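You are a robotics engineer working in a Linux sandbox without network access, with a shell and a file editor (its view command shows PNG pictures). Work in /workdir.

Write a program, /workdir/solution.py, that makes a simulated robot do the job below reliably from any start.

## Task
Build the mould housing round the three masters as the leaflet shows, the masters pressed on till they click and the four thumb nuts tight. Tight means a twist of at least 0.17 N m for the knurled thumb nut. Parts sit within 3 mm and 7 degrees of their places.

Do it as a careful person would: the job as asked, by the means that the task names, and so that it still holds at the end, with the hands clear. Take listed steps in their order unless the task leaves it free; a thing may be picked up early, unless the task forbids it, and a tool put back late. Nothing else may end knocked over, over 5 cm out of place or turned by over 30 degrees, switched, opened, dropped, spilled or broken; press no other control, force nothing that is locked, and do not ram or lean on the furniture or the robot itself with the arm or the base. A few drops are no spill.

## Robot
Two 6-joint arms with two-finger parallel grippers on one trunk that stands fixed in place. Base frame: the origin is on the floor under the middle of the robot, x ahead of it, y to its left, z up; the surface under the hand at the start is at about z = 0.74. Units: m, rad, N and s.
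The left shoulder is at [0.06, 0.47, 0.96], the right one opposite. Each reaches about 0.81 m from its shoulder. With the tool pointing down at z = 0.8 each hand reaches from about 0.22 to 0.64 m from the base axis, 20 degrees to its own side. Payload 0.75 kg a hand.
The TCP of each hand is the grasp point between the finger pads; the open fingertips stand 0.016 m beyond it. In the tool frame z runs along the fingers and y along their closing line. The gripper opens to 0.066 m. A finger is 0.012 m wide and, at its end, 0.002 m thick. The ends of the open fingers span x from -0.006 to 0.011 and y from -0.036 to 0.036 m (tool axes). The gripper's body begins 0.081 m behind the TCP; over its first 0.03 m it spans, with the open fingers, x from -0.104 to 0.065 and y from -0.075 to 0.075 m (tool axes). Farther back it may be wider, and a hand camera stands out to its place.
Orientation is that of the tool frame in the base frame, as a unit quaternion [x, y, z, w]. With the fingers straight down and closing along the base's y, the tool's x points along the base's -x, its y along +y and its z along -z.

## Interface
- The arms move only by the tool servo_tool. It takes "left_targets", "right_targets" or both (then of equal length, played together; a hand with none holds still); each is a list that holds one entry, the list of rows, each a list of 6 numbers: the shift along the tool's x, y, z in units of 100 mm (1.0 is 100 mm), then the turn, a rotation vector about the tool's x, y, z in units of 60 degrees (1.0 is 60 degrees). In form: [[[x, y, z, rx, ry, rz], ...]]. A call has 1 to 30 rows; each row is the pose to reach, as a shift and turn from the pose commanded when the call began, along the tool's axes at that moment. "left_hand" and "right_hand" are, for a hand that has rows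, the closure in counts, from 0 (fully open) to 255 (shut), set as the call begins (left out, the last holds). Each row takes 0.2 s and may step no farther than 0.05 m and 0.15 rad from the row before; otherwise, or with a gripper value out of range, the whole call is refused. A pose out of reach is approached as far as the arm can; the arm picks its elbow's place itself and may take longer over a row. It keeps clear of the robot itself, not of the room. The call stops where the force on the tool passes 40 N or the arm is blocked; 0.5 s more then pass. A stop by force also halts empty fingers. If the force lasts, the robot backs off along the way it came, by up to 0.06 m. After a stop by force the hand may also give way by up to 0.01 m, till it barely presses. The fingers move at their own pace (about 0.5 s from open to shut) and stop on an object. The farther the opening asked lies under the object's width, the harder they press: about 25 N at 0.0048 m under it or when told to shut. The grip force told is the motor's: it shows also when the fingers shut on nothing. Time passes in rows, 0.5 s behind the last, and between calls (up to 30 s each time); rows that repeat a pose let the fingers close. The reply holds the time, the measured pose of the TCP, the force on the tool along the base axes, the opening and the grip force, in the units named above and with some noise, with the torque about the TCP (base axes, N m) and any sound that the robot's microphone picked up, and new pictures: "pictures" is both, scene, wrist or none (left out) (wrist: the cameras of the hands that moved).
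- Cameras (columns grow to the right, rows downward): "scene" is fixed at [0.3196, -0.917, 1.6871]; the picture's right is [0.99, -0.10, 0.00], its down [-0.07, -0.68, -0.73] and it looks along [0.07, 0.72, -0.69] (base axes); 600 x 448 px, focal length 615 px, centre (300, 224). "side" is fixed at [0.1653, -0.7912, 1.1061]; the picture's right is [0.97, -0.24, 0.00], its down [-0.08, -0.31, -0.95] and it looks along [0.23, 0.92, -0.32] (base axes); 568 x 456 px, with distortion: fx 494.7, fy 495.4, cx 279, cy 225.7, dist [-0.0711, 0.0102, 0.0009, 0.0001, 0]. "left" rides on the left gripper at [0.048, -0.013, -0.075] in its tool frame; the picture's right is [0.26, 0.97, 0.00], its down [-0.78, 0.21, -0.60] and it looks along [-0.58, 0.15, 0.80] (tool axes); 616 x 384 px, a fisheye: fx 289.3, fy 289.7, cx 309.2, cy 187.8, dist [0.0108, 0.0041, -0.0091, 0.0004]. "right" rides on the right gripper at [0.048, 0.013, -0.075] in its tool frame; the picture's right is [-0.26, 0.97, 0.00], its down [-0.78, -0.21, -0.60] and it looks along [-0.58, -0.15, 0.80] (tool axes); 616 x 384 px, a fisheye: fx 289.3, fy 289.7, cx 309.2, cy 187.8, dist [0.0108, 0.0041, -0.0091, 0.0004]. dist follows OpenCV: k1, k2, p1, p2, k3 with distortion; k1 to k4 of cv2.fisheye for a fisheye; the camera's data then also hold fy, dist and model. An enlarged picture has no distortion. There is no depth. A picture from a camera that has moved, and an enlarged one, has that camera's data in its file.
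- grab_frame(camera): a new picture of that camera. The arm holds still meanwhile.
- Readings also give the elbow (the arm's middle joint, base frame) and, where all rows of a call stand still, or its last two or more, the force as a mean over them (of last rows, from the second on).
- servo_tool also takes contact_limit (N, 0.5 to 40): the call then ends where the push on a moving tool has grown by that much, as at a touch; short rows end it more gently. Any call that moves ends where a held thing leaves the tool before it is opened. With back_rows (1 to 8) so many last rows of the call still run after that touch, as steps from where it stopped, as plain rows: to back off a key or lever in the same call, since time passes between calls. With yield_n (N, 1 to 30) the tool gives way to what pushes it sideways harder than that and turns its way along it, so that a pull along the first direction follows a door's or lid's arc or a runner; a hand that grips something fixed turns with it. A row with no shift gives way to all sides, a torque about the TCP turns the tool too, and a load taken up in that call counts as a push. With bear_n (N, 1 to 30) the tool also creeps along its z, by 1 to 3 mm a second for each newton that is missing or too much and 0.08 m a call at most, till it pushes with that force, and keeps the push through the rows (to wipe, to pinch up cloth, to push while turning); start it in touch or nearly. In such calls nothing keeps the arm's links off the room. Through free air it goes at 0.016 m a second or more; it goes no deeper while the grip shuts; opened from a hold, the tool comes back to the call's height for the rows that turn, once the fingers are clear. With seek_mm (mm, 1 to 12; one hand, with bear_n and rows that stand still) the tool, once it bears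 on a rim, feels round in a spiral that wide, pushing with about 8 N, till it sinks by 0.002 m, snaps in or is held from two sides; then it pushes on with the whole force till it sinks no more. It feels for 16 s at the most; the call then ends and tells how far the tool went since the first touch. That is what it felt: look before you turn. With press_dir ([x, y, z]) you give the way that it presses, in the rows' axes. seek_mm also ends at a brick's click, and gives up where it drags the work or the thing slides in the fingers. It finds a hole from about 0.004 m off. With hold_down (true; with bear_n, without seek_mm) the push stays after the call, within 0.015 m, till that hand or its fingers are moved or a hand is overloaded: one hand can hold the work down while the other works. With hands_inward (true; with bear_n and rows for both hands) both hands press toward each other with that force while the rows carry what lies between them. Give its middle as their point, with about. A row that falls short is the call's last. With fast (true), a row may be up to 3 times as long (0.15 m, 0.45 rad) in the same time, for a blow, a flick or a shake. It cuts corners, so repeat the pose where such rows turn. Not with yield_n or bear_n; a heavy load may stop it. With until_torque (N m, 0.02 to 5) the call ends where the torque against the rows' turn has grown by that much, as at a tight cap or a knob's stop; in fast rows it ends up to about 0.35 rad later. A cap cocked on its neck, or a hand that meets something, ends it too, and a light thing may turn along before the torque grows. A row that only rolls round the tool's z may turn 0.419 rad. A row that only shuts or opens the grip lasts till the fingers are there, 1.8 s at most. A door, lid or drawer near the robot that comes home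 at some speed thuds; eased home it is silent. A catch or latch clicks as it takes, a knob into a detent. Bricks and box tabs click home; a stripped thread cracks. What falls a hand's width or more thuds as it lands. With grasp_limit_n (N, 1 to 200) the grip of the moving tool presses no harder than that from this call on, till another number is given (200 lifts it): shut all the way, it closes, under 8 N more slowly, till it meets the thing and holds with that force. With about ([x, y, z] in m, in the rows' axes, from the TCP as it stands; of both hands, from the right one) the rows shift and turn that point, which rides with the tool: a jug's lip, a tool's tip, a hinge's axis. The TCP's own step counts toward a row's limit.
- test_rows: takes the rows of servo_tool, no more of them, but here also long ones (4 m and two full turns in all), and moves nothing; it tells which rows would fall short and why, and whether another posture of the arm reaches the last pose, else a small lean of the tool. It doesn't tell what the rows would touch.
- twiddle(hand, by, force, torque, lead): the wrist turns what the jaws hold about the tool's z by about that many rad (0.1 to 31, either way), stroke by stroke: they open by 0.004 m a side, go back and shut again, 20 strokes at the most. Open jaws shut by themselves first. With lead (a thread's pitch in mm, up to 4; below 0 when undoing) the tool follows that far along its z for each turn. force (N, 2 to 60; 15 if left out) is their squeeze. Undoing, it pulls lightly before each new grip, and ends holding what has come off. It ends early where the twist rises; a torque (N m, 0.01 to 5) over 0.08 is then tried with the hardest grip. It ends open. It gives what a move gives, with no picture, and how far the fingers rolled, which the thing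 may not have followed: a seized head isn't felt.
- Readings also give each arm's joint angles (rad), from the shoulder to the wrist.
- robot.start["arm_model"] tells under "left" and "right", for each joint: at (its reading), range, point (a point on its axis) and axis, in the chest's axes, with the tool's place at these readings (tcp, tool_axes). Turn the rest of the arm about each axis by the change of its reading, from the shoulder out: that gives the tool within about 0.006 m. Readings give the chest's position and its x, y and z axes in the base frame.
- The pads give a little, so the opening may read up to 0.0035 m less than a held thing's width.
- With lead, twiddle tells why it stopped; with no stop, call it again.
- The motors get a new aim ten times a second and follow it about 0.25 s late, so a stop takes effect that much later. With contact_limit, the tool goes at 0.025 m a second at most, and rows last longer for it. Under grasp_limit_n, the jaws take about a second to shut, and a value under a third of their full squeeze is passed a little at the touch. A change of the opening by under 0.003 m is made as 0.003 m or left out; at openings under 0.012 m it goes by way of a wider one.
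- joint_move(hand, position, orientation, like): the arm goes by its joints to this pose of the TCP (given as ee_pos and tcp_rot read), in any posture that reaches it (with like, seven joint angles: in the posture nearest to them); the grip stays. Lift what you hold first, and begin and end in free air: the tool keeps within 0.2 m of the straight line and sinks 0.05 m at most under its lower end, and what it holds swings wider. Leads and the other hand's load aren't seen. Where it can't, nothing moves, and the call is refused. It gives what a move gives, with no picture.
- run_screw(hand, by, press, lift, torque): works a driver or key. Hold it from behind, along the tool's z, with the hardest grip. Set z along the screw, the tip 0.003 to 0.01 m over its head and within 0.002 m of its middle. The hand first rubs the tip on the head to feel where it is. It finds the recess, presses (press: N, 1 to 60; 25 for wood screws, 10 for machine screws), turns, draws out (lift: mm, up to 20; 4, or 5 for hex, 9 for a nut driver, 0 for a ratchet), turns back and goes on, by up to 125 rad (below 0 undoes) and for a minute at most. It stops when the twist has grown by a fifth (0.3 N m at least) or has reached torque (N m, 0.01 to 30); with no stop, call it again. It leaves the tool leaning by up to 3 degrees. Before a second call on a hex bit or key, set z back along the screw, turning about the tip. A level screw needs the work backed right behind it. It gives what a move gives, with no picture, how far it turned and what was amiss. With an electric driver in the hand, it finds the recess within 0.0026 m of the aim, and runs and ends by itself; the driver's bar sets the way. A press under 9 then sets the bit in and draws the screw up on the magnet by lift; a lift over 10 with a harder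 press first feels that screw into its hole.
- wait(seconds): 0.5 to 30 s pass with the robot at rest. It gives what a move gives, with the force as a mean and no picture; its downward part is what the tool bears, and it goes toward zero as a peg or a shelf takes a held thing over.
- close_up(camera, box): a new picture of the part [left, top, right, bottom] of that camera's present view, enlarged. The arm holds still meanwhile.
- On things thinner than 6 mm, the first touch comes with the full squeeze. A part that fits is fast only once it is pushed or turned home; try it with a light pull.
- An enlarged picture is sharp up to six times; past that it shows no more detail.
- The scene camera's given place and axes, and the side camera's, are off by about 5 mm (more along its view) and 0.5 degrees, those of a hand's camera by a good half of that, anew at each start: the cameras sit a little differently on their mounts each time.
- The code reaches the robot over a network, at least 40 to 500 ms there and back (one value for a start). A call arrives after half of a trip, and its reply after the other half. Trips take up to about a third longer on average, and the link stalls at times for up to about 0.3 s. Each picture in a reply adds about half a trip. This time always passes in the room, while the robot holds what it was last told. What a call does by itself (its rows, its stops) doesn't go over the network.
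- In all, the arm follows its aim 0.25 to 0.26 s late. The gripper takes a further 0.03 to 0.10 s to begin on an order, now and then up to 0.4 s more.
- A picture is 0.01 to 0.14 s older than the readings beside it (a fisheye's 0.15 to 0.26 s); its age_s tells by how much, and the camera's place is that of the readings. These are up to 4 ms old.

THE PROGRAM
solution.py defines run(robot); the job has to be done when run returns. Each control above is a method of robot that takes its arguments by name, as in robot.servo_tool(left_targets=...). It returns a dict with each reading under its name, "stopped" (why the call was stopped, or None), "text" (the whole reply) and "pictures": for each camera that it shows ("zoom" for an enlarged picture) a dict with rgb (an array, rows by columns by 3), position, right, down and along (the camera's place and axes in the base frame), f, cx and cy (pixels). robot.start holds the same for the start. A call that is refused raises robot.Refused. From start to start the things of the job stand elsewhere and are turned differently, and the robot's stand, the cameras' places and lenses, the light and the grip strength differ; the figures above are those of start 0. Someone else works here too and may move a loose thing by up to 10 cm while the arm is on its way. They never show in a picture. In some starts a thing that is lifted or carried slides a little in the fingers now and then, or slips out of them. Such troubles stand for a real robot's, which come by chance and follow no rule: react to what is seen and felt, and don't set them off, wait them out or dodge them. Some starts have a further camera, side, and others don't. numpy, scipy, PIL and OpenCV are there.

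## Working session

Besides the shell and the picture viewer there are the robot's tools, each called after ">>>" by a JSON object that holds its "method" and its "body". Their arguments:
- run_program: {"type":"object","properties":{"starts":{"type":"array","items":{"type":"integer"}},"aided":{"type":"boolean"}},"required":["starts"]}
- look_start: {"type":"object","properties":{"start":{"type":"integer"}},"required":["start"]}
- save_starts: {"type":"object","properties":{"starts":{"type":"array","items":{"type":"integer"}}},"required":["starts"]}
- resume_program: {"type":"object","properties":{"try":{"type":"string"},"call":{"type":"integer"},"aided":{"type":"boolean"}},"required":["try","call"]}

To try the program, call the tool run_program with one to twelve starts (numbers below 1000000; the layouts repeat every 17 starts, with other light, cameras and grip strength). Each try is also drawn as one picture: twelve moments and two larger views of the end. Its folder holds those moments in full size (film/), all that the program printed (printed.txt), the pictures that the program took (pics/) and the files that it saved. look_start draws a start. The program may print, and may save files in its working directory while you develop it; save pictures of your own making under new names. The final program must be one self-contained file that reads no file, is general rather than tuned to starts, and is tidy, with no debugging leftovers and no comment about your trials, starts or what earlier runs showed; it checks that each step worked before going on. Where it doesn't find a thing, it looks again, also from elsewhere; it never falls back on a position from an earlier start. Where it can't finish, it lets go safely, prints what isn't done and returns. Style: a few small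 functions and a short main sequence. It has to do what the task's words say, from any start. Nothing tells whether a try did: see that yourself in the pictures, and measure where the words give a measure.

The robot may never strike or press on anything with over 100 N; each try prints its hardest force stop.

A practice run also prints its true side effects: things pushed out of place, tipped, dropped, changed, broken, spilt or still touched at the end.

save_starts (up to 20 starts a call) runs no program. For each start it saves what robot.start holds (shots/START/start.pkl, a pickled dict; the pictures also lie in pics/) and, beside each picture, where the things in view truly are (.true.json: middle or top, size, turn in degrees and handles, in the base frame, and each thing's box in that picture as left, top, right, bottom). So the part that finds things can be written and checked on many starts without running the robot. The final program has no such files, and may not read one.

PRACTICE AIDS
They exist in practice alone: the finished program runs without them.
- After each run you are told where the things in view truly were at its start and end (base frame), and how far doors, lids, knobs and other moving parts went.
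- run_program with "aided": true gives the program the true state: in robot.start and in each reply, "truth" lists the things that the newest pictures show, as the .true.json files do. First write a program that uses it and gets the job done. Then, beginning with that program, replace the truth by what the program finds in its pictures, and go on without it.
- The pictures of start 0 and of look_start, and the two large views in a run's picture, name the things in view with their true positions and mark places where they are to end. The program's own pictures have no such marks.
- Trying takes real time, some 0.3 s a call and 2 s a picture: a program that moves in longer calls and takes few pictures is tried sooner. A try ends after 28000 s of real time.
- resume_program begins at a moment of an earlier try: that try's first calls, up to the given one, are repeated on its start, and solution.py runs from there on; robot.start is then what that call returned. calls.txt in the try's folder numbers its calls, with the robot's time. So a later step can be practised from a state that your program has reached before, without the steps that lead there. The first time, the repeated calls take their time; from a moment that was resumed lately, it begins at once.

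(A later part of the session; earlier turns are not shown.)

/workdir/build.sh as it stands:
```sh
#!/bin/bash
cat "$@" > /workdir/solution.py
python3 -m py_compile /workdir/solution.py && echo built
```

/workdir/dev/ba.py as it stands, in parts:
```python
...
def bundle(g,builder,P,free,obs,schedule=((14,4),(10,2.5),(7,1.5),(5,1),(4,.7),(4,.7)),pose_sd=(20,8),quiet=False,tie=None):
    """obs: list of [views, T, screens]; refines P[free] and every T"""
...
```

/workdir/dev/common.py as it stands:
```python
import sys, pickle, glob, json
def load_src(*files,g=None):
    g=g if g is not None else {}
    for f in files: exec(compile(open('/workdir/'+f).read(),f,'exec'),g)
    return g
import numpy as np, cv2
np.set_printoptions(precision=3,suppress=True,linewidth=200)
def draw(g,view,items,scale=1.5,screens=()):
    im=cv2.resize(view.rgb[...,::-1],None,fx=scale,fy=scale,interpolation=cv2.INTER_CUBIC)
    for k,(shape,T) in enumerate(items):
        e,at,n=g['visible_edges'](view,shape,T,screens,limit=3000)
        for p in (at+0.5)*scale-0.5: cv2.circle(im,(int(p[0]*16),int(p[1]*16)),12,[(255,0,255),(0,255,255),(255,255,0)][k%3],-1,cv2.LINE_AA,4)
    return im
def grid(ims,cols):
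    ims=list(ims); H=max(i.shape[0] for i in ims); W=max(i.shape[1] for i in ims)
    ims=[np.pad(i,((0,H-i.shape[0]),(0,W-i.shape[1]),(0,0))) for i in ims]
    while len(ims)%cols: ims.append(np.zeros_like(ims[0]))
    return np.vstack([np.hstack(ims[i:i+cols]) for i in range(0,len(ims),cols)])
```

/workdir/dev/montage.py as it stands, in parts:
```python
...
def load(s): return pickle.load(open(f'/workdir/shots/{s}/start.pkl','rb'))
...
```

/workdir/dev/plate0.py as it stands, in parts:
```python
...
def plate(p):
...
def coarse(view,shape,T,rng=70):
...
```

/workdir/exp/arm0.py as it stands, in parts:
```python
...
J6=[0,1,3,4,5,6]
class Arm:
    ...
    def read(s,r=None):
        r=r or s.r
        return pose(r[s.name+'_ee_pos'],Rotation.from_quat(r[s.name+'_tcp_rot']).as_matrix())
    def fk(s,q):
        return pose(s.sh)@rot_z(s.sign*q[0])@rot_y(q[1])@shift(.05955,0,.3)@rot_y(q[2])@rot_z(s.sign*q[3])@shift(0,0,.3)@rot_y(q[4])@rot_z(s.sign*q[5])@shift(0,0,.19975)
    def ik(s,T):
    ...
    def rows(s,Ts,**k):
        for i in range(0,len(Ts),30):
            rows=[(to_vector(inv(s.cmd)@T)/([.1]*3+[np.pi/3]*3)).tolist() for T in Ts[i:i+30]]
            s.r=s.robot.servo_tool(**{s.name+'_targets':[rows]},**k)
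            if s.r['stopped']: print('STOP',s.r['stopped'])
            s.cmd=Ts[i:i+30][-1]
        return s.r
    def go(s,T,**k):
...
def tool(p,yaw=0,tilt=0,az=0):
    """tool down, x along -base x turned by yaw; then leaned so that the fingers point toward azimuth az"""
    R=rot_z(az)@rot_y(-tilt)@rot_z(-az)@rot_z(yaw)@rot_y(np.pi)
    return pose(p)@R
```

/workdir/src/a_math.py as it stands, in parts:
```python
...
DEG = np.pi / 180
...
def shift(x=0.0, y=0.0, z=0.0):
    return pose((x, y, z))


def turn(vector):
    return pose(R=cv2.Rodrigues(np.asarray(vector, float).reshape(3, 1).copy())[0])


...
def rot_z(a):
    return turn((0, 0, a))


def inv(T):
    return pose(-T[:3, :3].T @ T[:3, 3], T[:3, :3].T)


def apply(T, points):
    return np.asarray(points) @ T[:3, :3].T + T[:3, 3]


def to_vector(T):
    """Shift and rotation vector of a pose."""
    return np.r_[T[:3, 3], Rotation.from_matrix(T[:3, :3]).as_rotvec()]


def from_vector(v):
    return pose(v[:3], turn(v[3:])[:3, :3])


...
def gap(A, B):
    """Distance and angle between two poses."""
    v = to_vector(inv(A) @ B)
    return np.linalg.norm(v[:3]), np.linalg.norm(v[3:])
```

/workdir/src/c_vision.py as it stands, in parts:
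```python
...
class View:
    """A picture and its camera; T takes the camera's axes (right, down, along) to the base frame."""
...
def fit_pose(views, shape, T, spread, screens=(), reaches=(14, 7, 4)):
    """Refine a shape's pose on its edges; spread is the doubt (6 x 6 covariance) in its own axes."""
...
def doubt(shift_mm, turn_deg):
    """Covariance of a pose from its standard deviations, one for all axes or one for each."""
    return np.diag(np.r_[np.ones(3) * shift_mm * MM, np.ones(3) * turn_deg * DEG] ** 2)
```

View /workdir/out/a.png

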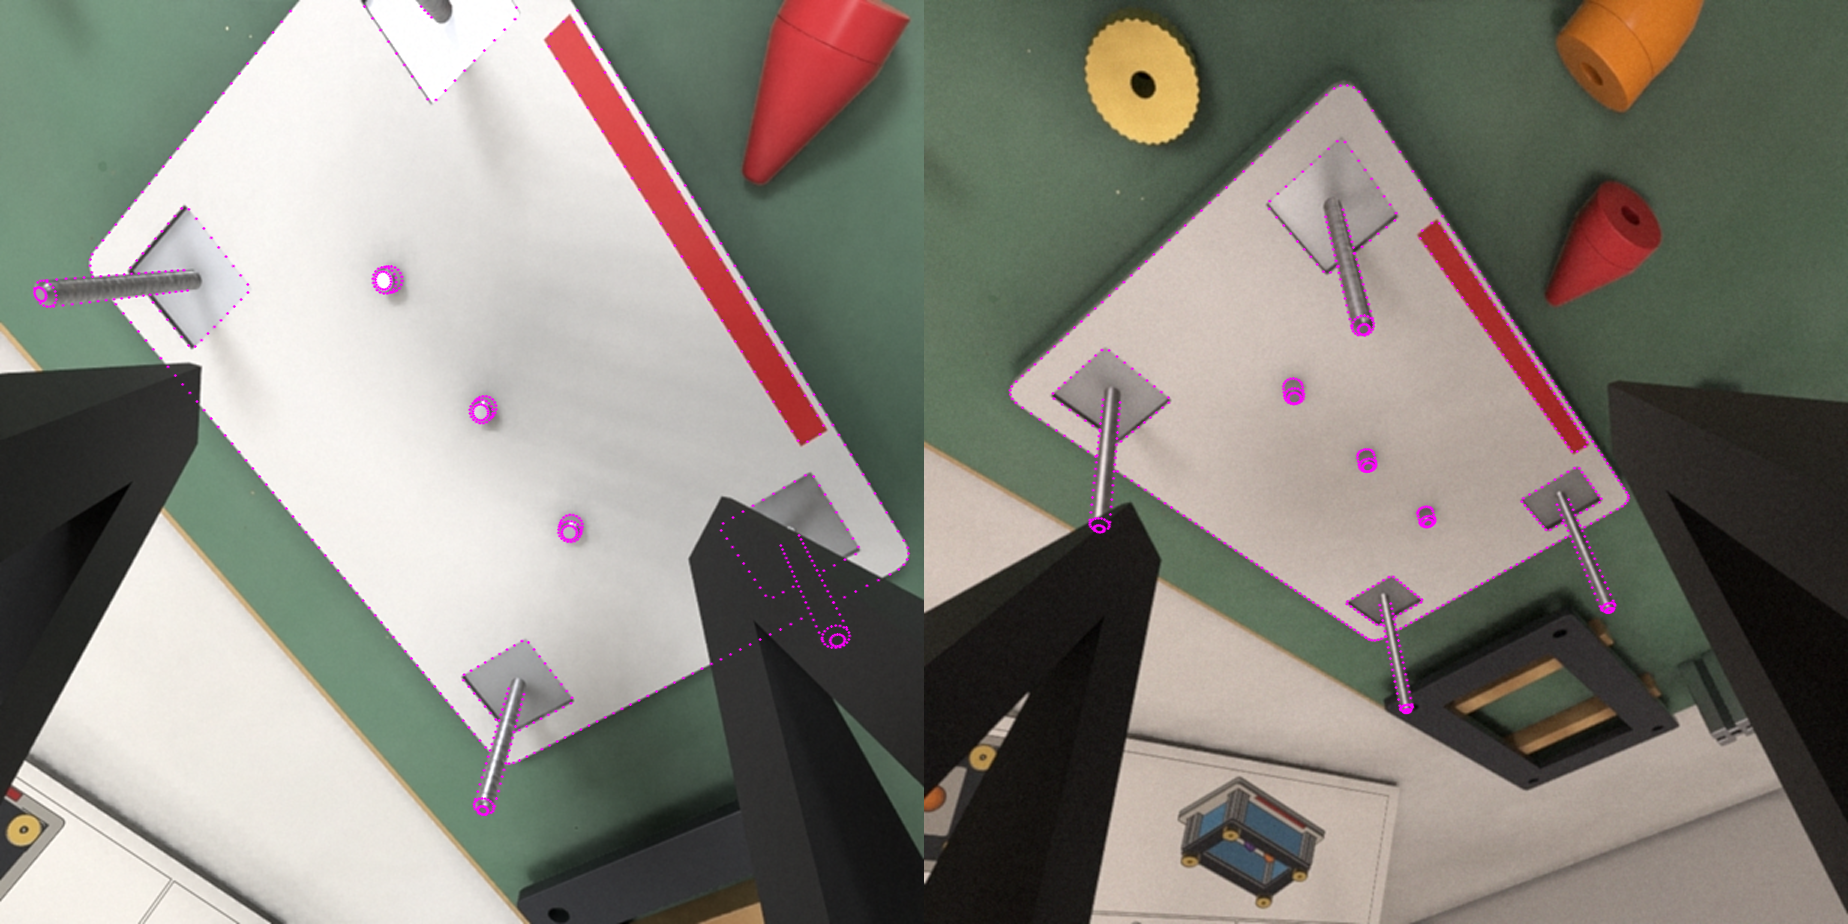

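```bash
cd /workdir/dev; cat > cal0.py <<'E'
from common import *
load_src('src/a_math.py','src/b_shapes.py','src/c_vision.py','exp/arm0.py',g=globals())
from scipy.optimize import least_squares
class FR: pass
P,res=pickle.load(open('/workdir/out/plate1.pkl','rb'))
data={}
for s in (0,2,10,5):
    st,log=pickle.load(open(f'/workdir/runs/005_start{s}/log.pkl','rb'))
    rb=FR(); rb.start=st
    for n in ('left','right'):
        a=Arm(rb,n); D=[]; M=[]
        for i,l in enumerate(log):
            if l['arm']!=n: continue
            T,sup=res[(s,i)]; v=View(l['zoom']); Tr=a.read(l['r'])
            M.append(to_vector(inv(Tr)@View(l['r']['pictures'][n]).T))
            q=a.ik(Tr); qc=a.ik(l['cmd'])
            if q is None or qc is None: continue
            if sup>.55: D.append(dict(q=q,qc=qc,qj=np.array(l['r'][n+'_joint angles'])[J6],camp=inv(T)@v.T,cam=v.T,tcp=Tr,dt=gap(v.T,View(l['r']['pictures'][n]).T)))
        data[s,n]=(D,from_vector(np.mean(M,0)))
        print(s,n,len(D),np.mean(M,0),np.std(M,0)*1000,'q-qj',np.mean([d['q']-d['qj'] for d in D],0)*1000,np.std([d['q']-d['qj'] for d in D],0)*1000)
pickle.dump(data,open('/workdir/out/cal.pkl','wb'))
E
python3 cal0.py; cat > cal1.py <<'E'
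from common import *
load_src('src/a_math.py',g=globals())
from scipy.optimize import least_squares
data=pickle.load(open('/workdir/out/cal.pkl','rb'))
def chain(sg,q):
    T=shift(.06,-.47*sg,.96); F=[]
    for pre,ax,a in ((None,2,sg*q[0]),(None,1,q[1]),(shift(.05955,0,.3),1,q[2]),(None,2,sg*q[3]),(shift(0,0,.3),1,q[4]),(None,2,sg*q[5])):
        if pre is not None: T=T@pre
        F.append((T[:3,3].copy(),T[:3,ax]*(sg if ax==2 else 1))); T=T@turn(np.eye(3)[ax]*a)
    return F,T@shift(0,0,.19975)
def grav(sg,q):
    F,T=chain(sg,q)
    ms=[(0.8,(F[1][0]+F[2][0])/2,1),(0.7,(F[2][0]+F[4][0])/2,2),(0.9,apply(T,[-.01,0,-.12]),5)]
    return np.array([sum(m*9.81*np.cross(c-p,[0,0,-1])@a for m,c,k in ms if k>=j) for j,(p,a) in enumerate(F)])
def run(opts,verbose=True):
  for s in (0,2,10,5):
    def model(x,full=False):
        Tp=shift(*x[:3])@rot_z(x[3]); out=[]
        for k,n in enumerate(('left','right')):
            y=x[4+30*k:34+30*k]; sg=2*k-1; D,M=data[s,n]
            for d in D:
                q=d['q']+y[:6]+y[12:18]*d['g']+y[18:24]*np.sign(d['qc']-d['q'])
                T=from_vector(np.r_[y[24:27],0,0,0])@chain(sg,q)[1]@M@from_vector(y[6:12])
                e=to_vector(inv(T@inv(M))@Tp@d['camp']@inv(M)); out.append(e*([1000]*3+[300]*3))
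        if full: return np.array(out)
        sd=np.r_[[.05]*6,[.003]*3,[.006]*3,[.01 if 'g' in opts else 1e-6]*6,[.01 if 'b' in opts else 1e-6]*6,[.003 if 's' in opts else 1e-6]*3,[1]*3]
        return np.r_[np.ravel(out),x[4:]/np.tile(sd,2)*.5]
    for k,n in enumerate(('left','right')):
        for d in data[s,n][0]: d['g']=grav(2*k-1,d['q'])
    x=np.zeros(64); d=data[s,'left'][0][0]; x[:3]=(d['cam']@inv(d['camp']))[:3,3]
    x=least_squares(model,x,loss='soft_l1',x_scale=.001,max_nfev=12).x
    e=model(x,True)
    print(opts,s,'plate',x[:3]*1000,round(x[3]/DEG,2),'rms mm',e[:,:3].std(0),'deg',e[:,3:].std(0)/300/DEG)
    if verbose:
      for k in (0,1):
        y=x[4+30*k:34+30*k]; print('   off',(y[:6]/DEG).round(2),'he',(y[6:9]*1000).round(1),(y[9:12]/DEG).round(2),'g',(y[12:18]*1000).round(1),'b',(y[18:24]*1000).round(1),'s',(y[24:27]*1000).round(1))
if __name__=='__main__':
    run('',False); run('g',False); run('gb'); 
E
time python3 cal1.py
```

```text
0 left 20 [ 0.048 -0.013 -0.075 -0.544 -0.419  1.265] [0.3   0.253 0.161 1.338 1.112 0.867] q-qj [ 0.303  0.075 -0.562 -0.16   0.286  1.16 ] [0.753 0.776 1.508 2.51  1.612 2.45 ]
0 right 21 [ 0.048  0.013 -0.074 -0.448 -0.583  1.76 ] [0.331 0.414 0.134 0.851 1.172 0.942] q-qj [ 0.117 -0.314  0.65  -0.032 -0.175  0.698] [0.468 1.119 2.028 1.709 1.982 1.962]
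2 left 21 [ 0.048 -0.013 -0.075 -0.544 -0.418  1.264] [0.252 0.252 0.17  0.737 0.823 0.685] q-qj [ 0.022  0.064  0.058 -0.14  -0.047  0.72 ] [0.68  0.824 1.401 1.33  1.313 1.376]
2 right 22 [ 0.048  0.013 -0.074 -0.448 -0.582  1.759] [0.595 0.486 0.205 0.876 1.002 0.766] q-qj [-0.167 -0.195  0.666  0.052 -0.641  0.377] [0.628 1.474 2.803 2.122 1.763 2.279]
10 left 21 [ 0.048 -0.013 -0.075 -0.544 -0.419  1.263] [0.431 0.552 0.182 1.235 0.984 0.752] q-qj [-0.383 -0.044  0.096  0.549 -0.142 -0.083] [0.514 0.928 1.448 1.604 1.409 1.783]
10 right 21 [ 0.048  0.013 -0.074 -0.448 -0.582  1.758] [0.759 0.684 0.319 0.712 1.178 0.665] q-qj [-0.035 -0.393  0.871 -0.231 -0.688  0.989] [0.82  1.254 2.251 1.936 1.781 1.685]
5 left 21 [ 0.048 -0.013 -0.075 -0.544 -0.419  1.265] [0.29  0.319 0.198 0.963 1.227 0.782] q-qj [ 0.142 -0.005 -0.028  0.18   0.142  0.371] [0.825 1.105 1.498 2.326 1.62  2.363]
5 right 22 [ 0.048  0.013 -0.074 -0.448 -0.583  1.759] [0.605 0.492 0.174 1.694 1.143 0.757] q-qj [-0.288 -0.162  0.041  0.409 -0.154  0.573] [0.79  0.835 1.403 2.061 1.788 2.058]
 0 plate [467.314  41.278 761.346] -0.03 rms mm [1.003 0.984 0.352] deg [0.115 0.109 0.082]
 2 plate [520.9   138.922 762.833] -0.24 rms mm [0.201 0.211 0.198] deg [0.1   0.079 0.094]
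 10 plate [571.81   88.614 757.32 ] -0.38 rms mm [1.61  1.188 0.673] deg [1.18  0.995 0.562]
 5 plate [468.668  38.159 761.964] -0.04 rms mm [0.582 0.764 0.579] deg [0.211 0.306 0.55 ]
g 0 plate [466.637  37.879 761.97 ] 0.03 rms mm [0.879 1.086 1.063] deg [0.413 0.572 1.442]
g 2 plate [520.337 139.244 763.768] 0.02 rms mm [0.246 0.327 0.241] deg [0.136 0.205 0.057]
g 10 plate [571.496  88.05  756.133] -0.36 rms mm [1.842 1.34  0.774] deg [1.156 0.984 0.605]
g 5 plate [468.459  38.078 761.733] -0.12 rms mm [0.676 0.891 0.613] deg [0.295 0.402 0.325]
gb 0 plate [467.257  37.661 762.857] 0.03 rms mm [1.029 1.175 1.192] deg [0.387 0.55  1.53 ]
   off [ 0.23  0.03 -0.01 -0.15  0.14 -0.17] he [-0.2  1.8  1.9] [-0.02 -0.12  0.13] g [ 0.   1.4 -0.4 -0.3  0.3 -0. ] b [-0.3 -0.2 -0.   2.7 -1.1 -2.7] s [ 0. -0.  0.]
   off [ 0.33 -0.01  0.04 -0.29  0.11 -0.21] he [ 0.5 -0.7 -3.7] [ 0.02  0.13 -0.17] g [ 0.  -0.9  2.7 -0.1  0.3 -0.1] b [-0.7  0.2 -0.   3.8 -1.5 -2. ] s [-0.  0.  0.]
gb 2 plate [520.538 138.936 763.264] -0.22 rms mm [0.241 0.243 0.169] deg [0.062 0.074 0.132]
   off [ 0.65 -0.06 -0.04 -1.27 -0.25 -0.28] he [-3.2  1.5  2.5] [ 0.09 -0.22  0.13] g [-0.   0.3 -0.6  3.5  0.1  0.5] b [ 0.  -0.3 -0.3  0.1 -0.4  2. ] s [-0. -0. -0.]
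   off [-0.94 -0.12 -0.08  1.67  1.5  -0.91] he [-0.3  1.6 -2. ] [-0.13  0.43 -0.68] g [-0.   0.8 -2.2 -2.2  7.  -1. ] b [ 0.  -0.1  0.4  0.2  0.8  0.3] s [0. 0. 0.]
gb 10 plate [571.653  87.946 756.536] -0.33 rms mm [1.505 1.358 0.745] deg [1.033 0.907 0.669]
   off [-0.16 -0.01  0.02  0.64 -0.33  0.48] he [ 0.6 -0.4  1.9] [ 0.02  0.25 -0.41] g [-0.  -0.5  0.9  0.1 -1.1 -0. ] b [ 1.8  0.2  0.8 -5.4  5.   3.6] s [-0.  0. -0.]
   off [-0.23  0.01  0.03 -0.51  0.27 -0.19] he [ 0.6 -3.5 -0.4] [ 0.06  0.25 -0.05] g [-0.   0.5  2.2 -0.1  1.5  0. ] b [ 0.2  0.2  0.3  0.5 -3.2 -1.7] s [0. 0. 0.]
gb 5 plate [468.565  38.313 761.547] -0.1 rms mm [0.766 0.861 0.619] deg [0.322 0.401 0.632]
   off [ 1.14 -0.04 -0.   -1.44 -0.47 -1.05] he [-2.5  0.4  2.9] [ 0.02 -0.69  0.79] g [-0.   0.  -0.2  0.1 -1.3 -0.1] b [  0.5   0.5   0.4   3.6   0.8 -12.9] s [-0.  0. -0.]
   off [-0.19  0.01  0.02 -0.41  0.65 -0.68] he [2.6 3.2 1.6] [ 0.04  0.31 -0.61] g [-0.   0.1  2.3 -0.7  2.1 -0.2] b [ 0.5  0.2 -0.3 -1.6 -1.8 -1.1] s [ 0. -0.  0.]
real	0m41.374s
user	0m50.245s
sys	0m0.032s
```

```bash
cd /workdir/dev; cat > cal1.py <<'E'
from common import *
load_src('src/a_math.py','exp/arm0.py',g=globals())
data=pickle.load(open('/workdir/out/cal.pkl','rb'))
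class FR: start=pickle.load(open('/workdir/shots/0/start.pkl','rb'))
def chain(sg,q):
    T=shift(.06,-.47*sg,.96); F=[]
    for pre,ax,a in ((None,2,sg*q[0]),(None,1,q[1]),(shift(.05955,0,.3),1,q[2]),(None,2,sg*q[3]),(shift(0,0,.3),1,q[4]),(None,2,sg*q[5])):
        if pre is not None: T=T@pre
        F.append((T[:3,3].copy(),T[:3,ax]*(sg if ax==2 else 1))); T=T@turn(np.eye(3)[ax]*a)
    return F,T@shift(0,0,.19975)
def grav(sg,q):
    F,T=chain(sg,q)
    ms=[(0.8,(F[1][0]+F[2][0])/2,1),(0.7,(F[2][0]+F[4][0])/2,2),(0.9,apply(T,[-.01,0,-.12]),5)]
    return np.array([sum(m*9.81*np.cross(c-p,[0,0,-1])@a for m,c,k in ms if k>=j) for j,(p,a) in enumerate(F)])
def gn(f,x,n=4):
    for i in range(n):
        r=f(x); J=np.array([(f(x+e*1e-6)-r)/1e-6 for e in np.eye(len(x))]).T
        w=1/np.sqrt(1+(r/(0.5 if i else 50))**2)
        x=x-np.linalg.solve(J.T@(J*w[:,None]),J.T@(r*w))
    return x
def run(opts,verbose=True,starts=(0,2,10,5)):
  for s in starts:
    def model(x,full=False):
        Tp=shift(*x[:3])@rot_z(x[3]); out=[]
        for k,n in enumerate(('left','right')):
            y=x[4+27*k:31+27*k]; sg=2*k-1; D,M=data[s,n]; X=from_vector(y[6:12])
            for d in D:
                q=d['q']+y[:6]+y[12:18]*d['g']+y[18:24]*np.tanh((d['qc']-d['q'])/.002)
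                T=shift(*y[24:27])@chain(sg,q)[1]@M@X
                e=to_vector(inv(T@inv(M))@Tp@d['camp']@inv(M)); out.append(e*([1000]*3+[300]*3))
        if full: return np.array(out)
        sd=np.r_[[.05]*6,[.003]*3,[.006]*3,[.01 if 'g' in opts else 1e-6]*6,[.01 if 'b' in opts else 1e-6]*6,[.003 if 's' in opts else 1e-6]*3]
        return np.r_[np.ravel(out),x[4:]/np.tile(sd,2)*.2]
    for k,n in enumerate(('left','right')):
        D,M=data[s,n]; a=Arm(FR,n)
        for d in D:
            d['g']=grav(2*k-1,d['q'])
            if 'c' in opts:
                q=a.ik(d['cam']@inv(M))
                if q is not None: d['q']=q
    x=np.zeros(58); d=data[s,'left'][0][0]; x[:3]=(d['cam']@inv(d['camp']))[:3,3]
    x=gn(model,x)
    e=model(x,True)
    print(opts,s,'plate',x[:3]*1000,round(x[3]/DEG,2),'rms mm',e[:,:3].std(0),'deg',e[:,3:].std(0)/300/DEG)
    if verbose:
      for k in (0,1):
        y=x[4+27*k:31+27*k]; print('   off',(y[:6]/DEG).round(2),'he',(y[6:9]*1000).round(1),(y[9:12]/DEG).round(2),'g',(y[12:18]*1000).round(1),'b',(y[18:24]*1000).round(1))
if __name__=='__main__':
    run('',False); run('c'); run('cgb'); 
E
time python3 cal1.py
```

```text
 0 plate [468.567  40.907 762.773] 0.14 rms mm [0.208 0.255 0.244] deg [0.061 0.065 0.048]
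 2 plate [520.552 138.597 762.894] -0.29 rms mm [0.159 0.143 0.164] deg [0.048 0.046 0.05 ]
 10 plate [572.74   82.748 762.744] -0.61 rms mm [0.253 0.383 0.279] deg [0.061 0.069 0.059]
 5 plate [472.231  37.066 761.203] -0.52 rms mm [0.42  0.503 0.423] deg [0.078 0.095 0.067]
c 0 plate [468.842  41.493 762.835] 0.13 rms mm [0.217 0.299 0.204] deg [0.053 0.049 0.028]
   off [-0.12  0.25 -0.2  -0.55  0.96 -0.74] he [ 0.2 -0.3  5. ] [-0.04 -0.03 -0.01] g [ 0. -0. -0. -0.  0. -0.] b [ 0.  0.  0.  0. -0.  0.]
   off [ 0.73  0.31 -0.56 -1.62  0.64 -2.37] he [ 0.9  0.1 -3.5] [-0.07  0.24  0.12] g [ 0. -0. -0.  0.  0. -0.] b [ 0. -0.  0. -0. -0.  0.]
c 2 plate [520.589 138.639 762.508] -0.27 rms mm [0.158 0.177 0.174] deg [0.026 0.03  0.031]
   off [ 0.75  0.2  -0.24 -1.39 -0.29 -0.55] he [-3.4  1.7  2.4] [ 0.12 -0.09 -0.01] g [ 0. -0. -0.  0.  0.  0.] b [-0.  0. -0.  0. -0. -0.]
   off [-0.87  0.22 -0.42  1.57  1.52 -1.52] he [ 0.3  1.3 -1.4] [-0.16 -0.01 -0.04] g [ 0. -0. -0. -0. -0. -0.] b [ 0. -0.  0.  0.  0.  0.]
c 10 plate [572.6    81.64  763.099] -0.7 rms mm [0.308 0.356 0.27 ] deg [0.056 0.062 0.045]
   off [-0.15 -0.02 -0.05  2.58 -1.75  0.78] he [ 1.4  2.9 -1.9] [ 0.13 -0.   -0.03] g [ 0.  0.  0.  0. -0.  0.] b [-0. -0.  0. -0. -0.  0.]
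   off [-0.59 -0.13  0.35 -0.96  1.35 -0.25] he [ 0.6 -2.  -3.1] [-0.04  0.2   0.14] g [ 0. -0. -0.  0. -0. -0.] b [-0. -0.  0. -0.  0. -0.]
c 5 plate [472.143  36.476 760.607] -0.53 rms mm [0.417 0.495 0.454] deg [0.068 0.073 0.043]
   off [ 1.13  0.86 -0.89 -1.99 -0.73 -1.8 ] he [-3.2  2.   1.3] [ 0.2  -0.02  0.06] g [ 0. -0. -0.  0.  0.  0.] b [ 0.  0.  0.  0. -0.  0.]
   off [-0.55  0.52 -0.16 -0.32  1.13 -1.39] he [3.2 3.2 1.4] [-0.08 -0.11 -0.15] g [ 0. -0. -0. -0. -0. -0.] b [ 0. -0.  0. -0.  0. -0.]
cgb 0 plate [469.065  41.294 762.737] 0.14 rms mm [0.184 0.219 0.185] deg [0.04  0.039 0.026]
   off [-0.11  0.48  0.42 -0.17  0.97 -0.73] he [ 0.2 -0.3  5.1] [-0.04 -0.03 -0.01] g [ 0.  -0.4 -3.5 -1.5  6.3  1.1] b [0.4 0.7 0.8 6.9 0.4 0.4]
   off [ 0.7   0.34 -0.31 -1.6   0.6  -2.41] he [ 0.9  0.1 -3.4] [-0.06  0.24  0.12] g [ 0.  -0.1 -1.1  1.2  0.9 -1.7] b [ 0.1  0.   0.1  0.3 -0.5  0.2]
cgb 2 plate [520.718 138.637 762.249] -0.27 rms mm [0.136 0.165 0.151] deg [0.023 0.027 0.025]
   off [ 0.75  0.33 -0.33 -1.39 -0.32 -0.57] he [-3.4  1.6  2.7] [ 0.1  -0.09 -0.01] g [ 0.  -0.2  0.4  3.9  3.3  1.4] b [-0.1  0.2 -0.   0.  -0.4  0.1]
   off [-0.88  0.37 -0.74  1.57  1.55 -1.52] he [ 0.3  1.4 -1.4] [-0.16 -0.01 -0.04] g [ 0.  -0.2  1.2 -0.7 -1.9 -6.2] b [0.1 0.  0.2 0.2 0.2 0.1]
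cgb 10 plate [572.594  81.761 762.9  ] -0.71 rms mm [0.281 0.336 0.264] deg [0.057 0.056 0.041]
   off [-0.16 -0.18  0.49  2.6  -1.77  0.73] he [ 1.5  2.7 -1.6] [ 0.12  0.01 -0.03] g [ 0.   0.2 -2.1  2.6 -4.3 -2.7] b [ 0.  -0.2 -0.7  0.3 -1.3  0.6]
   off [-0.58 -0.18 -0.47 -0.97  1.4  -0.22] he [ 0.7 -2.1 -3. ] [-0.03  0.21  0.14] g [ 0.   0.1  3.6  1.8 -2.9 -2.5] b [ 0.  -0.2  0.  -0.2  0.1 -0.2]
cgb 5 plate [472.579  36.461 760.356] -0.52 rms mm [0.378 0.438 0.386] deg [0.057 0.072 0.036]
   off [ 1.1   1.48 -1.45 -2.   -0.76 -1.8 ] he [-3.2  2.   1.3] [ 0.21 -0.02  0.06] g [ 0.  -1.2  2.1 -0.4  5.2  4.1] b [ 0.   0.6  0.1 -0.1 -0.7 -0.2]
   off [-0.59  0.62 -0.05 -0.29  1.15 -1.44] he [3.1 3.2 1.5] [-0.07 -0.12 -0.15] g [ 0.  -0.1 -0.9 -3.6  0.1 -0.6] b [ 0.2  0.2  0.5 -0.2  0.4 -0.2]
real	0m16.677s
user	0m21.695s
sys	0m0.036s
```

```bash
cd /workdir
cat > exp/dyn.py <<'E'
def run(robot):
    rng=np.random.default_rng(2)
    arms={n:Arm(robot,n) for n in ('left','right')}
    log=[]
    def rec(tag,a,r,**k): log.append(dict(tag=tag,arm=a.name,qc=a.ik(a.cmd),r={x:y for x,y in r.items() if x not in('pictures','text','truth')},**k))
    D=np.array([5,12,12,3,4,6])*1e-3
    a=arms['left']; o=arms['right']
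    o.go(tool([.25,-.42,1.0]))
    T=tool([.40,.05,.90],tilt=.2,az=-.8)
    a.go(T)
    for i in range(6):
        r=robot.wait(seconds=0.5 if i<4 else 3); z=robot.close_up(camera='left',box=[170,10,450,290]); rec('still',a,r,zoom=z['pictures']['zoom'])
    def q_now(): return a.ik(a.read())
    for k in range(14):
        while True:
            T=tool([rng.uniform(.40,.52),rng.uniform(0,.12),.88],tilt=rng.uniform(.2,.7),az=-.8,yaw=rng.uniform(-1.5,.5)); qt=a.ik(T)
            if qt is not None and qt[2]>.65: break
        a.go(T); rec('arrive',a,a.r,qt=qt)
        if k%2==0:
            for amp,n in ((2,12),(1.2,8),(3,20)):
                a.rows([a.fk(qt+rng.choice([-1,1],6)*.025)]); rec('off',a,a.r,qt=qt)
                a.rows([a.fk(qt+D*amp*(1-i/n)*(-1)**i) for i in range(n+1)]); rec(f'dither{amp}',a,a.r,qt=qt)
                a.r=robot.wait(seconds=1); rec(f'dither{amp}w',a,a.r,qt=qt)
            a.rows([a.fk(qt+rng.choice([-1,1],6)*.025)]); rec('off',a,a.r,qt=qt)
            a.rows([a.fk(qt+D*1.5*(1-i/16)*(-1)**(i//2)) for i in range(17)]); rec('slowdither',a,a.r,qt=qt)
        else:
            for rep in range(2):
                a.rows([a.fk(qt+rng.choice([-1,1],6)*.025)]); rec('off',a,a.r,qt=qt)
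                for it in range(4):
                    e=qt-q_now()
                    qc=qt+D*.8*np.clip(e/.003,-1,1)
                    a.rows([a.fk(qc)]*2+[a.fk(qt)]*rep); rec(f'iter{rep}_{it}',a,a.r,qt=qt)
    pickle.dump((robot.start,log),open('log.pkl','wb'))
E
./build.sh src/a_math.py exp/arm0.py exp/dyn.py
```

```text
built
```

>>> {"method": "run_program", "body": {"starts": [0,5]}}

```text
start 0: the program crashed; ended at 23 s after 17 calls; force stops 0; side effects: none; picture: runs/006_start0/film.png
truly, at the start (base frame, m): slotted corner post middle [0.373, 0.266, 0.775], turned -26.0 degrees; slotted corner post middle [0.422, 0.323, 0.775], turned -89.0 degrees; slotted corner post middle [0.337, 0.173, 0.775], turned -44.0 degrees; slotted corner post middle [0.256, 0.027, 0.752], turned 28.0 degrees; long acrylic wall middle [0.55, -0.185, 0.773], turned -90.0 degrees; long acrylic wall middle [0.495, -0.185, 0.773], turned -90.0 degrees; short acrylic wall middle [0.44, -0.185, 0.773], turned -90.0 degrees; short acrylic wall middle [0.385, -0.185, 0.773], turned -90.0 degrees; black clamp frame middle [0.51, 0.27, 0.766], turned -90.0 degrees; orange egg master middle [0.339, -0.024, 0.762], turned -140.0 degrees; purple crystal master middle [0.363, 0.125, 0.762], turned -96.0 degrees; red cone master middle [0.375, 0.028, 0.759], turned -31.0 degrees; knurled thumb nut middle [0.441, -0.086, 0.757], turned -24.0 degrees; knurled thumb nut middle [0.38, -0.097, 0.757], turned 117.0 degrees; knurled thumb nut middle [0.487, -0.296, 0.757], turned 159.0 degrees; knurled thumb nut middle [0.364, -0.339, 0.746], turned -122.0 degrees
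truly, at the end (base frame, m): slotted corner post middle [0.373, 0.266, 0.775], turned -26.0 degrees; slotted corner post middle [0.422, 0.323, 0.775], turned -89.0 degrees; slotted corner post middle [0.337, 0.173, 0.775], turned -44.0 degrees; slotted corner post middle [0.256, 0.027, 0.752], turned 28.0 degrees; long acrylic wall middle [0.55, -0.185, 0.773], turned -90.0 degrees; long acrylic wall middle [0.495, -0.185, 0.773], turned -90.0 degrees; short acrylic wall middle [0.44, -0.185, 0.773], turned -90.0 degrees; short acrylic wall middle [0.385, -0.185, 0.773], turned -90.0 degrees; black clamp frame middle [0.51, 0.27, 0.766], turned -90.0 degrees; orange egg master middle [0.339, -0.024, 0.762], turned -140.0 degrees; purple crystal master middle [0.363, 0.125, 0.762], turned -96.0 degrees; red cone master middle [0.375, 0.028, 0.759], turned -31.0 degrees; knurled thumb nut middle [0.441, -0.086, 0.757], turned -24.0 degrees; knurled thumb nut middle [0.38, -0.097, 0.757], turned 117.0 degrees; knurled thumb nut middle [0.487, -0.296, 0.757], turned 159.0 degrees; knurled thumb nut middle [0.364, -0.339, 0.746], turned -122.0 degrees
Traceback (most recent call last):
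  File "solution.py", line 136, in run
    a.rows([a.fk(qt+D*amp*(1-i/n)*(-1)**i) for i in range(n+1)]); rec(f'dither{amp}',a,a.r,qt=qt)
    ~~~~~~^^^^^^^^^^^^^^^^^^^^^^^^^^^^^^^^^^^^^^^^^^^^^^^^^^^^^^
  File "solution.py", line 98, in rows
    s.r=s.robot.servo_tool(**{s.name+'_targets':[rows]},**k)
        ~~~~~~~~~~~~~~~~~~^^^^^^^^^^^^^^^^^^^^^^^^^^^^^^^^^^
Refused: row 2 steps farther than a row can; nothing moved

start 5: the program crashed; ended at 26 s after 17 calls; force stops 0; side effects: none; picture: runs/006_start5/film.png
truly, at the start (base frame, m): slotted corner post middle [0.367, 0.268, 0.775], turned 154.0 degrees; slotted corner post middle [0.292, 0.23, 0.775], turned 177.0 degrees; slotted corner post middle [0.311, 0.42, 0.752], turned -179.0 degrees; slotted corner post middle [0.304, 0.182, 0.775], turned -175.0 degrees; long acrylic wall middle [0.55, -0.185, 0.773], turned -90.0 degrees; long acrylic wall middle [0.495, -0.185, 0.773], turned -90.0 degrees; short acrylic wall middle [0.44, -0.185, 0.773], turned -90.0 degrees; short acrylic wall middle [0.385, -0.185, 0.773], turned -90.0 degrees; black clamp frame middle [0.51, 0.27, 0.766], turned -90.0 degrees; orange egg master middle [0.335, 0.02, 0.768], turned -90.0 degrees; purple crystal master middle [0.371, 0.137, 0.762], turned -35.0 degrees; red cone master middle [0.335, 0.08, 0.769], turned -90.0 degrees; knurled thumb nut middle [0.315, -0.022, 0.757], turned -150.0 degrees; knurled thumb nut middle [0.275, 0.06, 0.749], turned 131.0 degrees; knurled thumb nut middle [0.416, -0.287, 0.757], turned -134.0 degrees; knurled thumb nut middle [0.293, -0.321, 0.752], turned 179.0 degrees
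truly, at the end (base frame, m): slotted corner post middle [0.367, 0.268, 0.775], turned 154.0 degrees; slotted corner post middle [0.292, 0.23, 0.775], turned 177.0 degrees; slotted corner post middle [0.311, 0.42, 0.752], turned -179.0 degrees; slotted corner post middle [0.304, 0.182, 0.775], turned -175.0 degrees; long acrylic wall middle [0.55, -0.185, 0.773], turned -90.0 degrees; long acrylic wall middle [0.495, -0.185, 0.773], turned -90.0 degrees; short acrylic wall middle [0.44, -0.185, 0.773], turned -90.0 degrees; short acrylic wall middle [0.385, -0.185, 0.773], turned -90.0 degrees; black clamp frame middle [0.51, 0.27, 0.766], turned -90.0 degrees; orange egg master middle [0.335, 0.02, 0.768], turned -90.0 degrees; purple crystal master middle [0.371, 0.137, 0.762], turned -35.0 degrees; red cone master middle [0.335, 0.08, 0.769], turned -90.0 degrees; knurled thumb nut middle [0.315, -0.022, 0.757], turned -150.0 degrees; knurled thumb nut middle [0.275, 0.06, 0.749], turned 131.0 degrees; knurled thumb nut middle [0.416, -0.287, 0.757], turned -134.0 degrees; knurled thumb nut middle [0.293, -0.321, 0.752], turned 179.0 degrees
Traceback (most recent call last):
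  File "solution.py", line 136, in run
    a.rows([a.fk(qt+D*amp*(1-i/n)*(-1)**i) for i in range(n+1)]); rec(f'dither{amp}',a,a.r,qt=qt)
    ~~~~~~^^^^^^^^^^^^^^^^^^^^^^^^^^^^^^^^^^^^^^^^^^^^^^^^^^^^^^
  File "solution.py", line 98, in rows
    s.r=s.robot.servo_tool(**{s.name+'_targets':[rows]},**k)
        ~~~~~~~~~~~~~~~~~~^^^^^^^^^^^^^^^^^^^^^^^^^^^^^^^^^^
Refused: row 2 steps farther than a row can; nothing moved
```

```bash
cd /workdir/dev; cat > dyn1.py <<'E'
from plate0 import *
load_src('exp/arm0.py',g=globals())
P,_=pickle.load(open('/workdir/out/plate1.pkl','rb')); S=plate(P)
np.set_printoptions(precision=2)
for f in sorted(glob.glob('/workdir/runs/006*/log.pkl')):
    st,log=pickle.load(open(f,'rb'))
    class FR: start=st
    a=Arm(FR,'left'); T=None; ref=None
    for l in log[:6]:
        v=View(l['zoom'])
        if T is None: T=coarse(v,S,shift(.47,.04,.762))
        ft=fit_pose([v],S,T,doubt(20,8),reaches=(24,14,10,7,4,4)); T=ft.T
        cur=np.r_[l['r']['left_ee_pos'],v.T[:3,3],(inv(T)@v.T)[:3,3]]*1000
        ref=cur if ref is None else ref
        print(round(ft.support,2),cur-ref,l['r']['left_joint angles'])
    tags={}
    for l in log[6:]:
        Tr=a.read(l['r']); q=a.ik(Tr)
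        tags.setdefault(l['tag'],[]).append(np.r_[(q-l['qt'])*1000,(Tr[:3,3]-a.fk(l['qt'])[:3,3])*1000])
    for t,v in tags.items():
        v=np.array(v); print('%12s'%t,'mean',v.mean(0).round(1),'sd',v.std(0).round(1))
E
python3 dyn1.py
```

```text
(no output)
```

```bash
cd /workdir; sed -i 's/((2,12),(1.2,8),(3,20))/((2,12),(1.2,8),(2.5,20))/; s/qt+D\*amp/qt+D*[1,1,-1,1,1,1]*amp/; s/qt+D\*1.5/qt+D*[1,1,-1,1,1,1]*1.5/; s/rng.choice(\[-1,1\],6)\*.025/rng.choice([-1,1],6)*.018/g' exp/dyn.py; sed -i 's#runs/006#runs/007#' dev/dyn1.py; ./build.sh src/a_math.py exp/arm0.py exp/dyn.py
```

```text
built
```

>>> {"method": "run_program", "body": {"starts": [5]}}

```text
start 5: the program ran to its end; ended at 328 s after 175 calls; force stops 0; side effects: none; picture: runs/007_start5/film.png
truly, at the start (base frame, m): slotted corner post middle [0.367, 0.268, 0.775], turned 154.0 degrees; slotted corner post middle [0.292, 0.23, 0.775], turned 177.0 degrees; slotted corner post middle [0.311, 0.42, 0.752], turned -179.0 degrees; slotted corner post middle [0.304, 0.182, 0.775], turned -175.0 degrees; long acrylic wall middle [0.55, -0.185, 0.773], turned -90.0 degrees; long acrylic wall middle [0.495, -0.185, 0.773], turned -90.0 degrees; short acrylic wall middle [0.44, -0.185, 0.773], turned -90.0 degrees; short acrylic wall middle [0.385, -0.185, 0.773], turned -90.0 degrees; black clamp frame middle [0.51, 0.27, 0.766], turned -90.0 degrees; orange egg master middle [0.335, 0.02, 0.768], turned -90.0 degrees; purple crystal master middle [0.371, 0.137, 0.762], turned -35.0 degrees; red cone master middle [0.335, 0.08, 0.769], turned -90.0 degrees; knurled thumb nut middle [0.315, -0.022, 0.757], turned -150.0 degrees; knurled thumb nut middle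 [0.275, 0.06, 0.749], turned 131.0 degrees; knurled thumb nut middle [0.416, -0.287, 0.757], turned -134.0 degrees; knurled thumb nut middle [0.293, -0.321, 0.752], turned 179.0 degrees
truly, at the end (base frame, m): slotted corner post middle [0.367, 0.268, 0.775], turned 154.0 degrees; slotted corner post middle [0.292, 0.23, 0.775], turned 177.0 degrees; slotted corner post middle [0.311, 0.42, 0.752], turned -179.0 degrees; slotted corner post middle [0.304, 0.182, 0.775], turned -175.0 degrees; long acrylic wall middle [0.55, -0.185, 0.773], turned -90.0 degrees; long acrylic wall middle [0.495, -0.185, 0.773], turned -90.0 degrees; short acrylic wall middle [0.44, -0.185, 0.773], turned -90.0 degrees; short acrylic wall middle [0.385, -0.185, 0.773], turned -90.0 degrees; black clamp frame middle [0.51, 0.27, 0.766], turned -90.0 degrees; orange egg master middle [0.335, 0.02, 0.768], turned -90.0 degrees; purple crystal master middle [0.371, 0.137, 0.762], turned -35.0 degrees; red cone master middle [0.335, 0.08, 0.769], turned -90.0 degrees; knurled thumb nut middle [0.315, -0.022, 0.757], turned -150.0 degrees; knurled thumb nut middle [0.275, 0.06, 0.749], turned 131.0 degrees; knurled thumb nut middle [0.416, -0.287, 0.757], turned -134.0 degrees; knurled thumb nut middle [0.293, -0.321, 0.752], turned 179.0 degrees
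```

```bash
cd /workdir/dev; python3 dyn1.py
```

```text
0.78 [0. 0. 0. 0. 0. 0. 0. 0. 0.] [0.901, 0.565, 0.0, 1.293, -0.023, 1.093, 0.909]
0.76 [ 0.1  -0.3   0.2   0.1  -0.3   0.1   0.07 -0.33  0.1 ] [0.901, 0.567, 0.0, 1.292, -0.023, 1.093, 0.909]
0.77 [ 0.3  -0.8   0.3   0.2  -0.5   0.2   0.11 -0.63  0.19] [0.901, 0.567, 0.0, 1.292, -0.023, 1.093, 0.909]
0.77 [ 0.4  -1.    0.4   0.3  -0.7   0.3   0.16 -0.74  0.21] [0.901, 0.567, 0.0, 1.29, -0.023, 1.093, 0.909]
0.77 [ 0.5  -1.7   0.5   0.3  -1.3   0.5   0.14 -1.19  0.22] [0.902, 0.569, 0.0, 1.288, -0.023, 1.093, 0.909]
0.76 [ 0.5  -2.    0.5   0.3  -1.6   0.4   0.25 -1.48  0.25] [0.902, 0.569, 0.0, 1.288, -0.023, 1.093, 0.909]
      arrive mean [ 1.1 10.2 -2.3  1.3  5.5 -0.  -1.3 -0.1 -5.3] sd [ 3.6 14.8 12.6  4.5  7.4  9.   1.9  1.9  5.2]
         off mean [ 4.9  9.1 -0.1  3.7  3.3 -1.  -3.3 -1.4 -5.3] sd [12.9  6.6 12.2 15.4 15.7 14.5  6.1  6.4  5.4]
     dither2 mean [-0.1 11.3 -1.4  1.6  4.3 -2.5 -1.1  0.7 -6.3] sd [2.2 3.6 4.3 1.8 2.6 1.5 1.  1.6 2.8]
    dither2w mean [ 0.1 11.  -1.6  0.8  4.3 -1.6 -1.   0.7 -6.1] sd [2.1 3.5 4.2 1.7 2.9 1.8 0.9 1.5 2.6]
   dither1.2 mean [ 0.2  5.2 -1.3  1.   5.5  0.1 -1.   0.5 -2.9] sd [2.3 3.8 7.  3.3 4.5 3.2 1.1 1.4 3. ]
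  dither1.2w mean [ 0.2  5.3 -1.9  1.6  6.1 -0.1 -1.   0.4 -2.8] sd [2.4 3.5 5.9 2.9 3.7 3.6 1.  1.4 2.8]
   dither2.5 mean [ 1.4 10.2 -3.2  2.9  7.1 -1.9 -1.7 -0.2 -5.4] sd [0.7 2.7 3.  1.7 4.2 2.1 0.7 0.9 1.4]
  dither2.5w mean [ 1.   9.6 -2.3  4.5  5.4 -3.3 -1.6 -0.2 -5.2] sd [0.8 2.7 2.6 1.6 3.6 3.1 0.6 0.8 1.3]
  slowdither mean [ 0.4  7.1 -2.7 -0.5  4.8  0.3 -0.7  0.2 -3.5] sd [0.8 3.  2.3 3.3 2.2 3.  0.4 0.4 1.1]
     iter0_0 mean [ 1.8  7.  -0.9 -1.4  4.5  1.2 -1.4 -0.  -4.1] sd [3.  6.2 7.4 7.7 7.7 7.4 1.1 1.4 4. ]
     iter0_1 mean [ 1.   6.8 -0.3  2.1  2.8 -1.9 -1.4  0.  -3.9] sd [1.7 5.4 3.7 3.8 4.1 2.5 0.9 0.9 3.6]
     iter0_2 mean [ 0.9  6.2  0.2  2.1  2.8 -2.3 -1.2  0.4 -3.8] sd [1.1 5.  2.7 7.5 3.6 5.6 0.7 0.9 3. ]
     iter0_3 mean [ 0.7  6.2 -1.2  0.   4.8 -2.  -1.   0.5 -3.5] sd [1.3 4.9 1.8 4.8 2.2 3.7 0.7 0.6 2.8]
     iter1_0 mean [-0.6  7.4  0.8  4.3  0.3 -3.6 -0.8  0.5 -4.5] sd [2.2 4.1 6.4 3.4 5.1 4.7 0.6 1.4 3.3]
     iter1_1 mean [-0.2  6.9 -0.7  1.5  2.9 -0.1 -0.6  0.5 -3.9] sd [2.1 3.7 3.5 5.3 3.2 5.1 0.9 0.9 1.9]
     iter1_2 mean [ 0.5  6.3  0.6  0.2  2.6  1.3 -1.1  0.5 -4. ] sd [1.7 3.8 2.8 4.9 3.2 6.2 0.6 1.  2.1]
     iter1_3 mean [ 0.3  5.9  0.4 -0.6  2.   1.4 -0.8  0.6 -3.6] sd [1.7 3.3 2.  4.8 2.2 3.6 0.8 0.7 2. ]
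```

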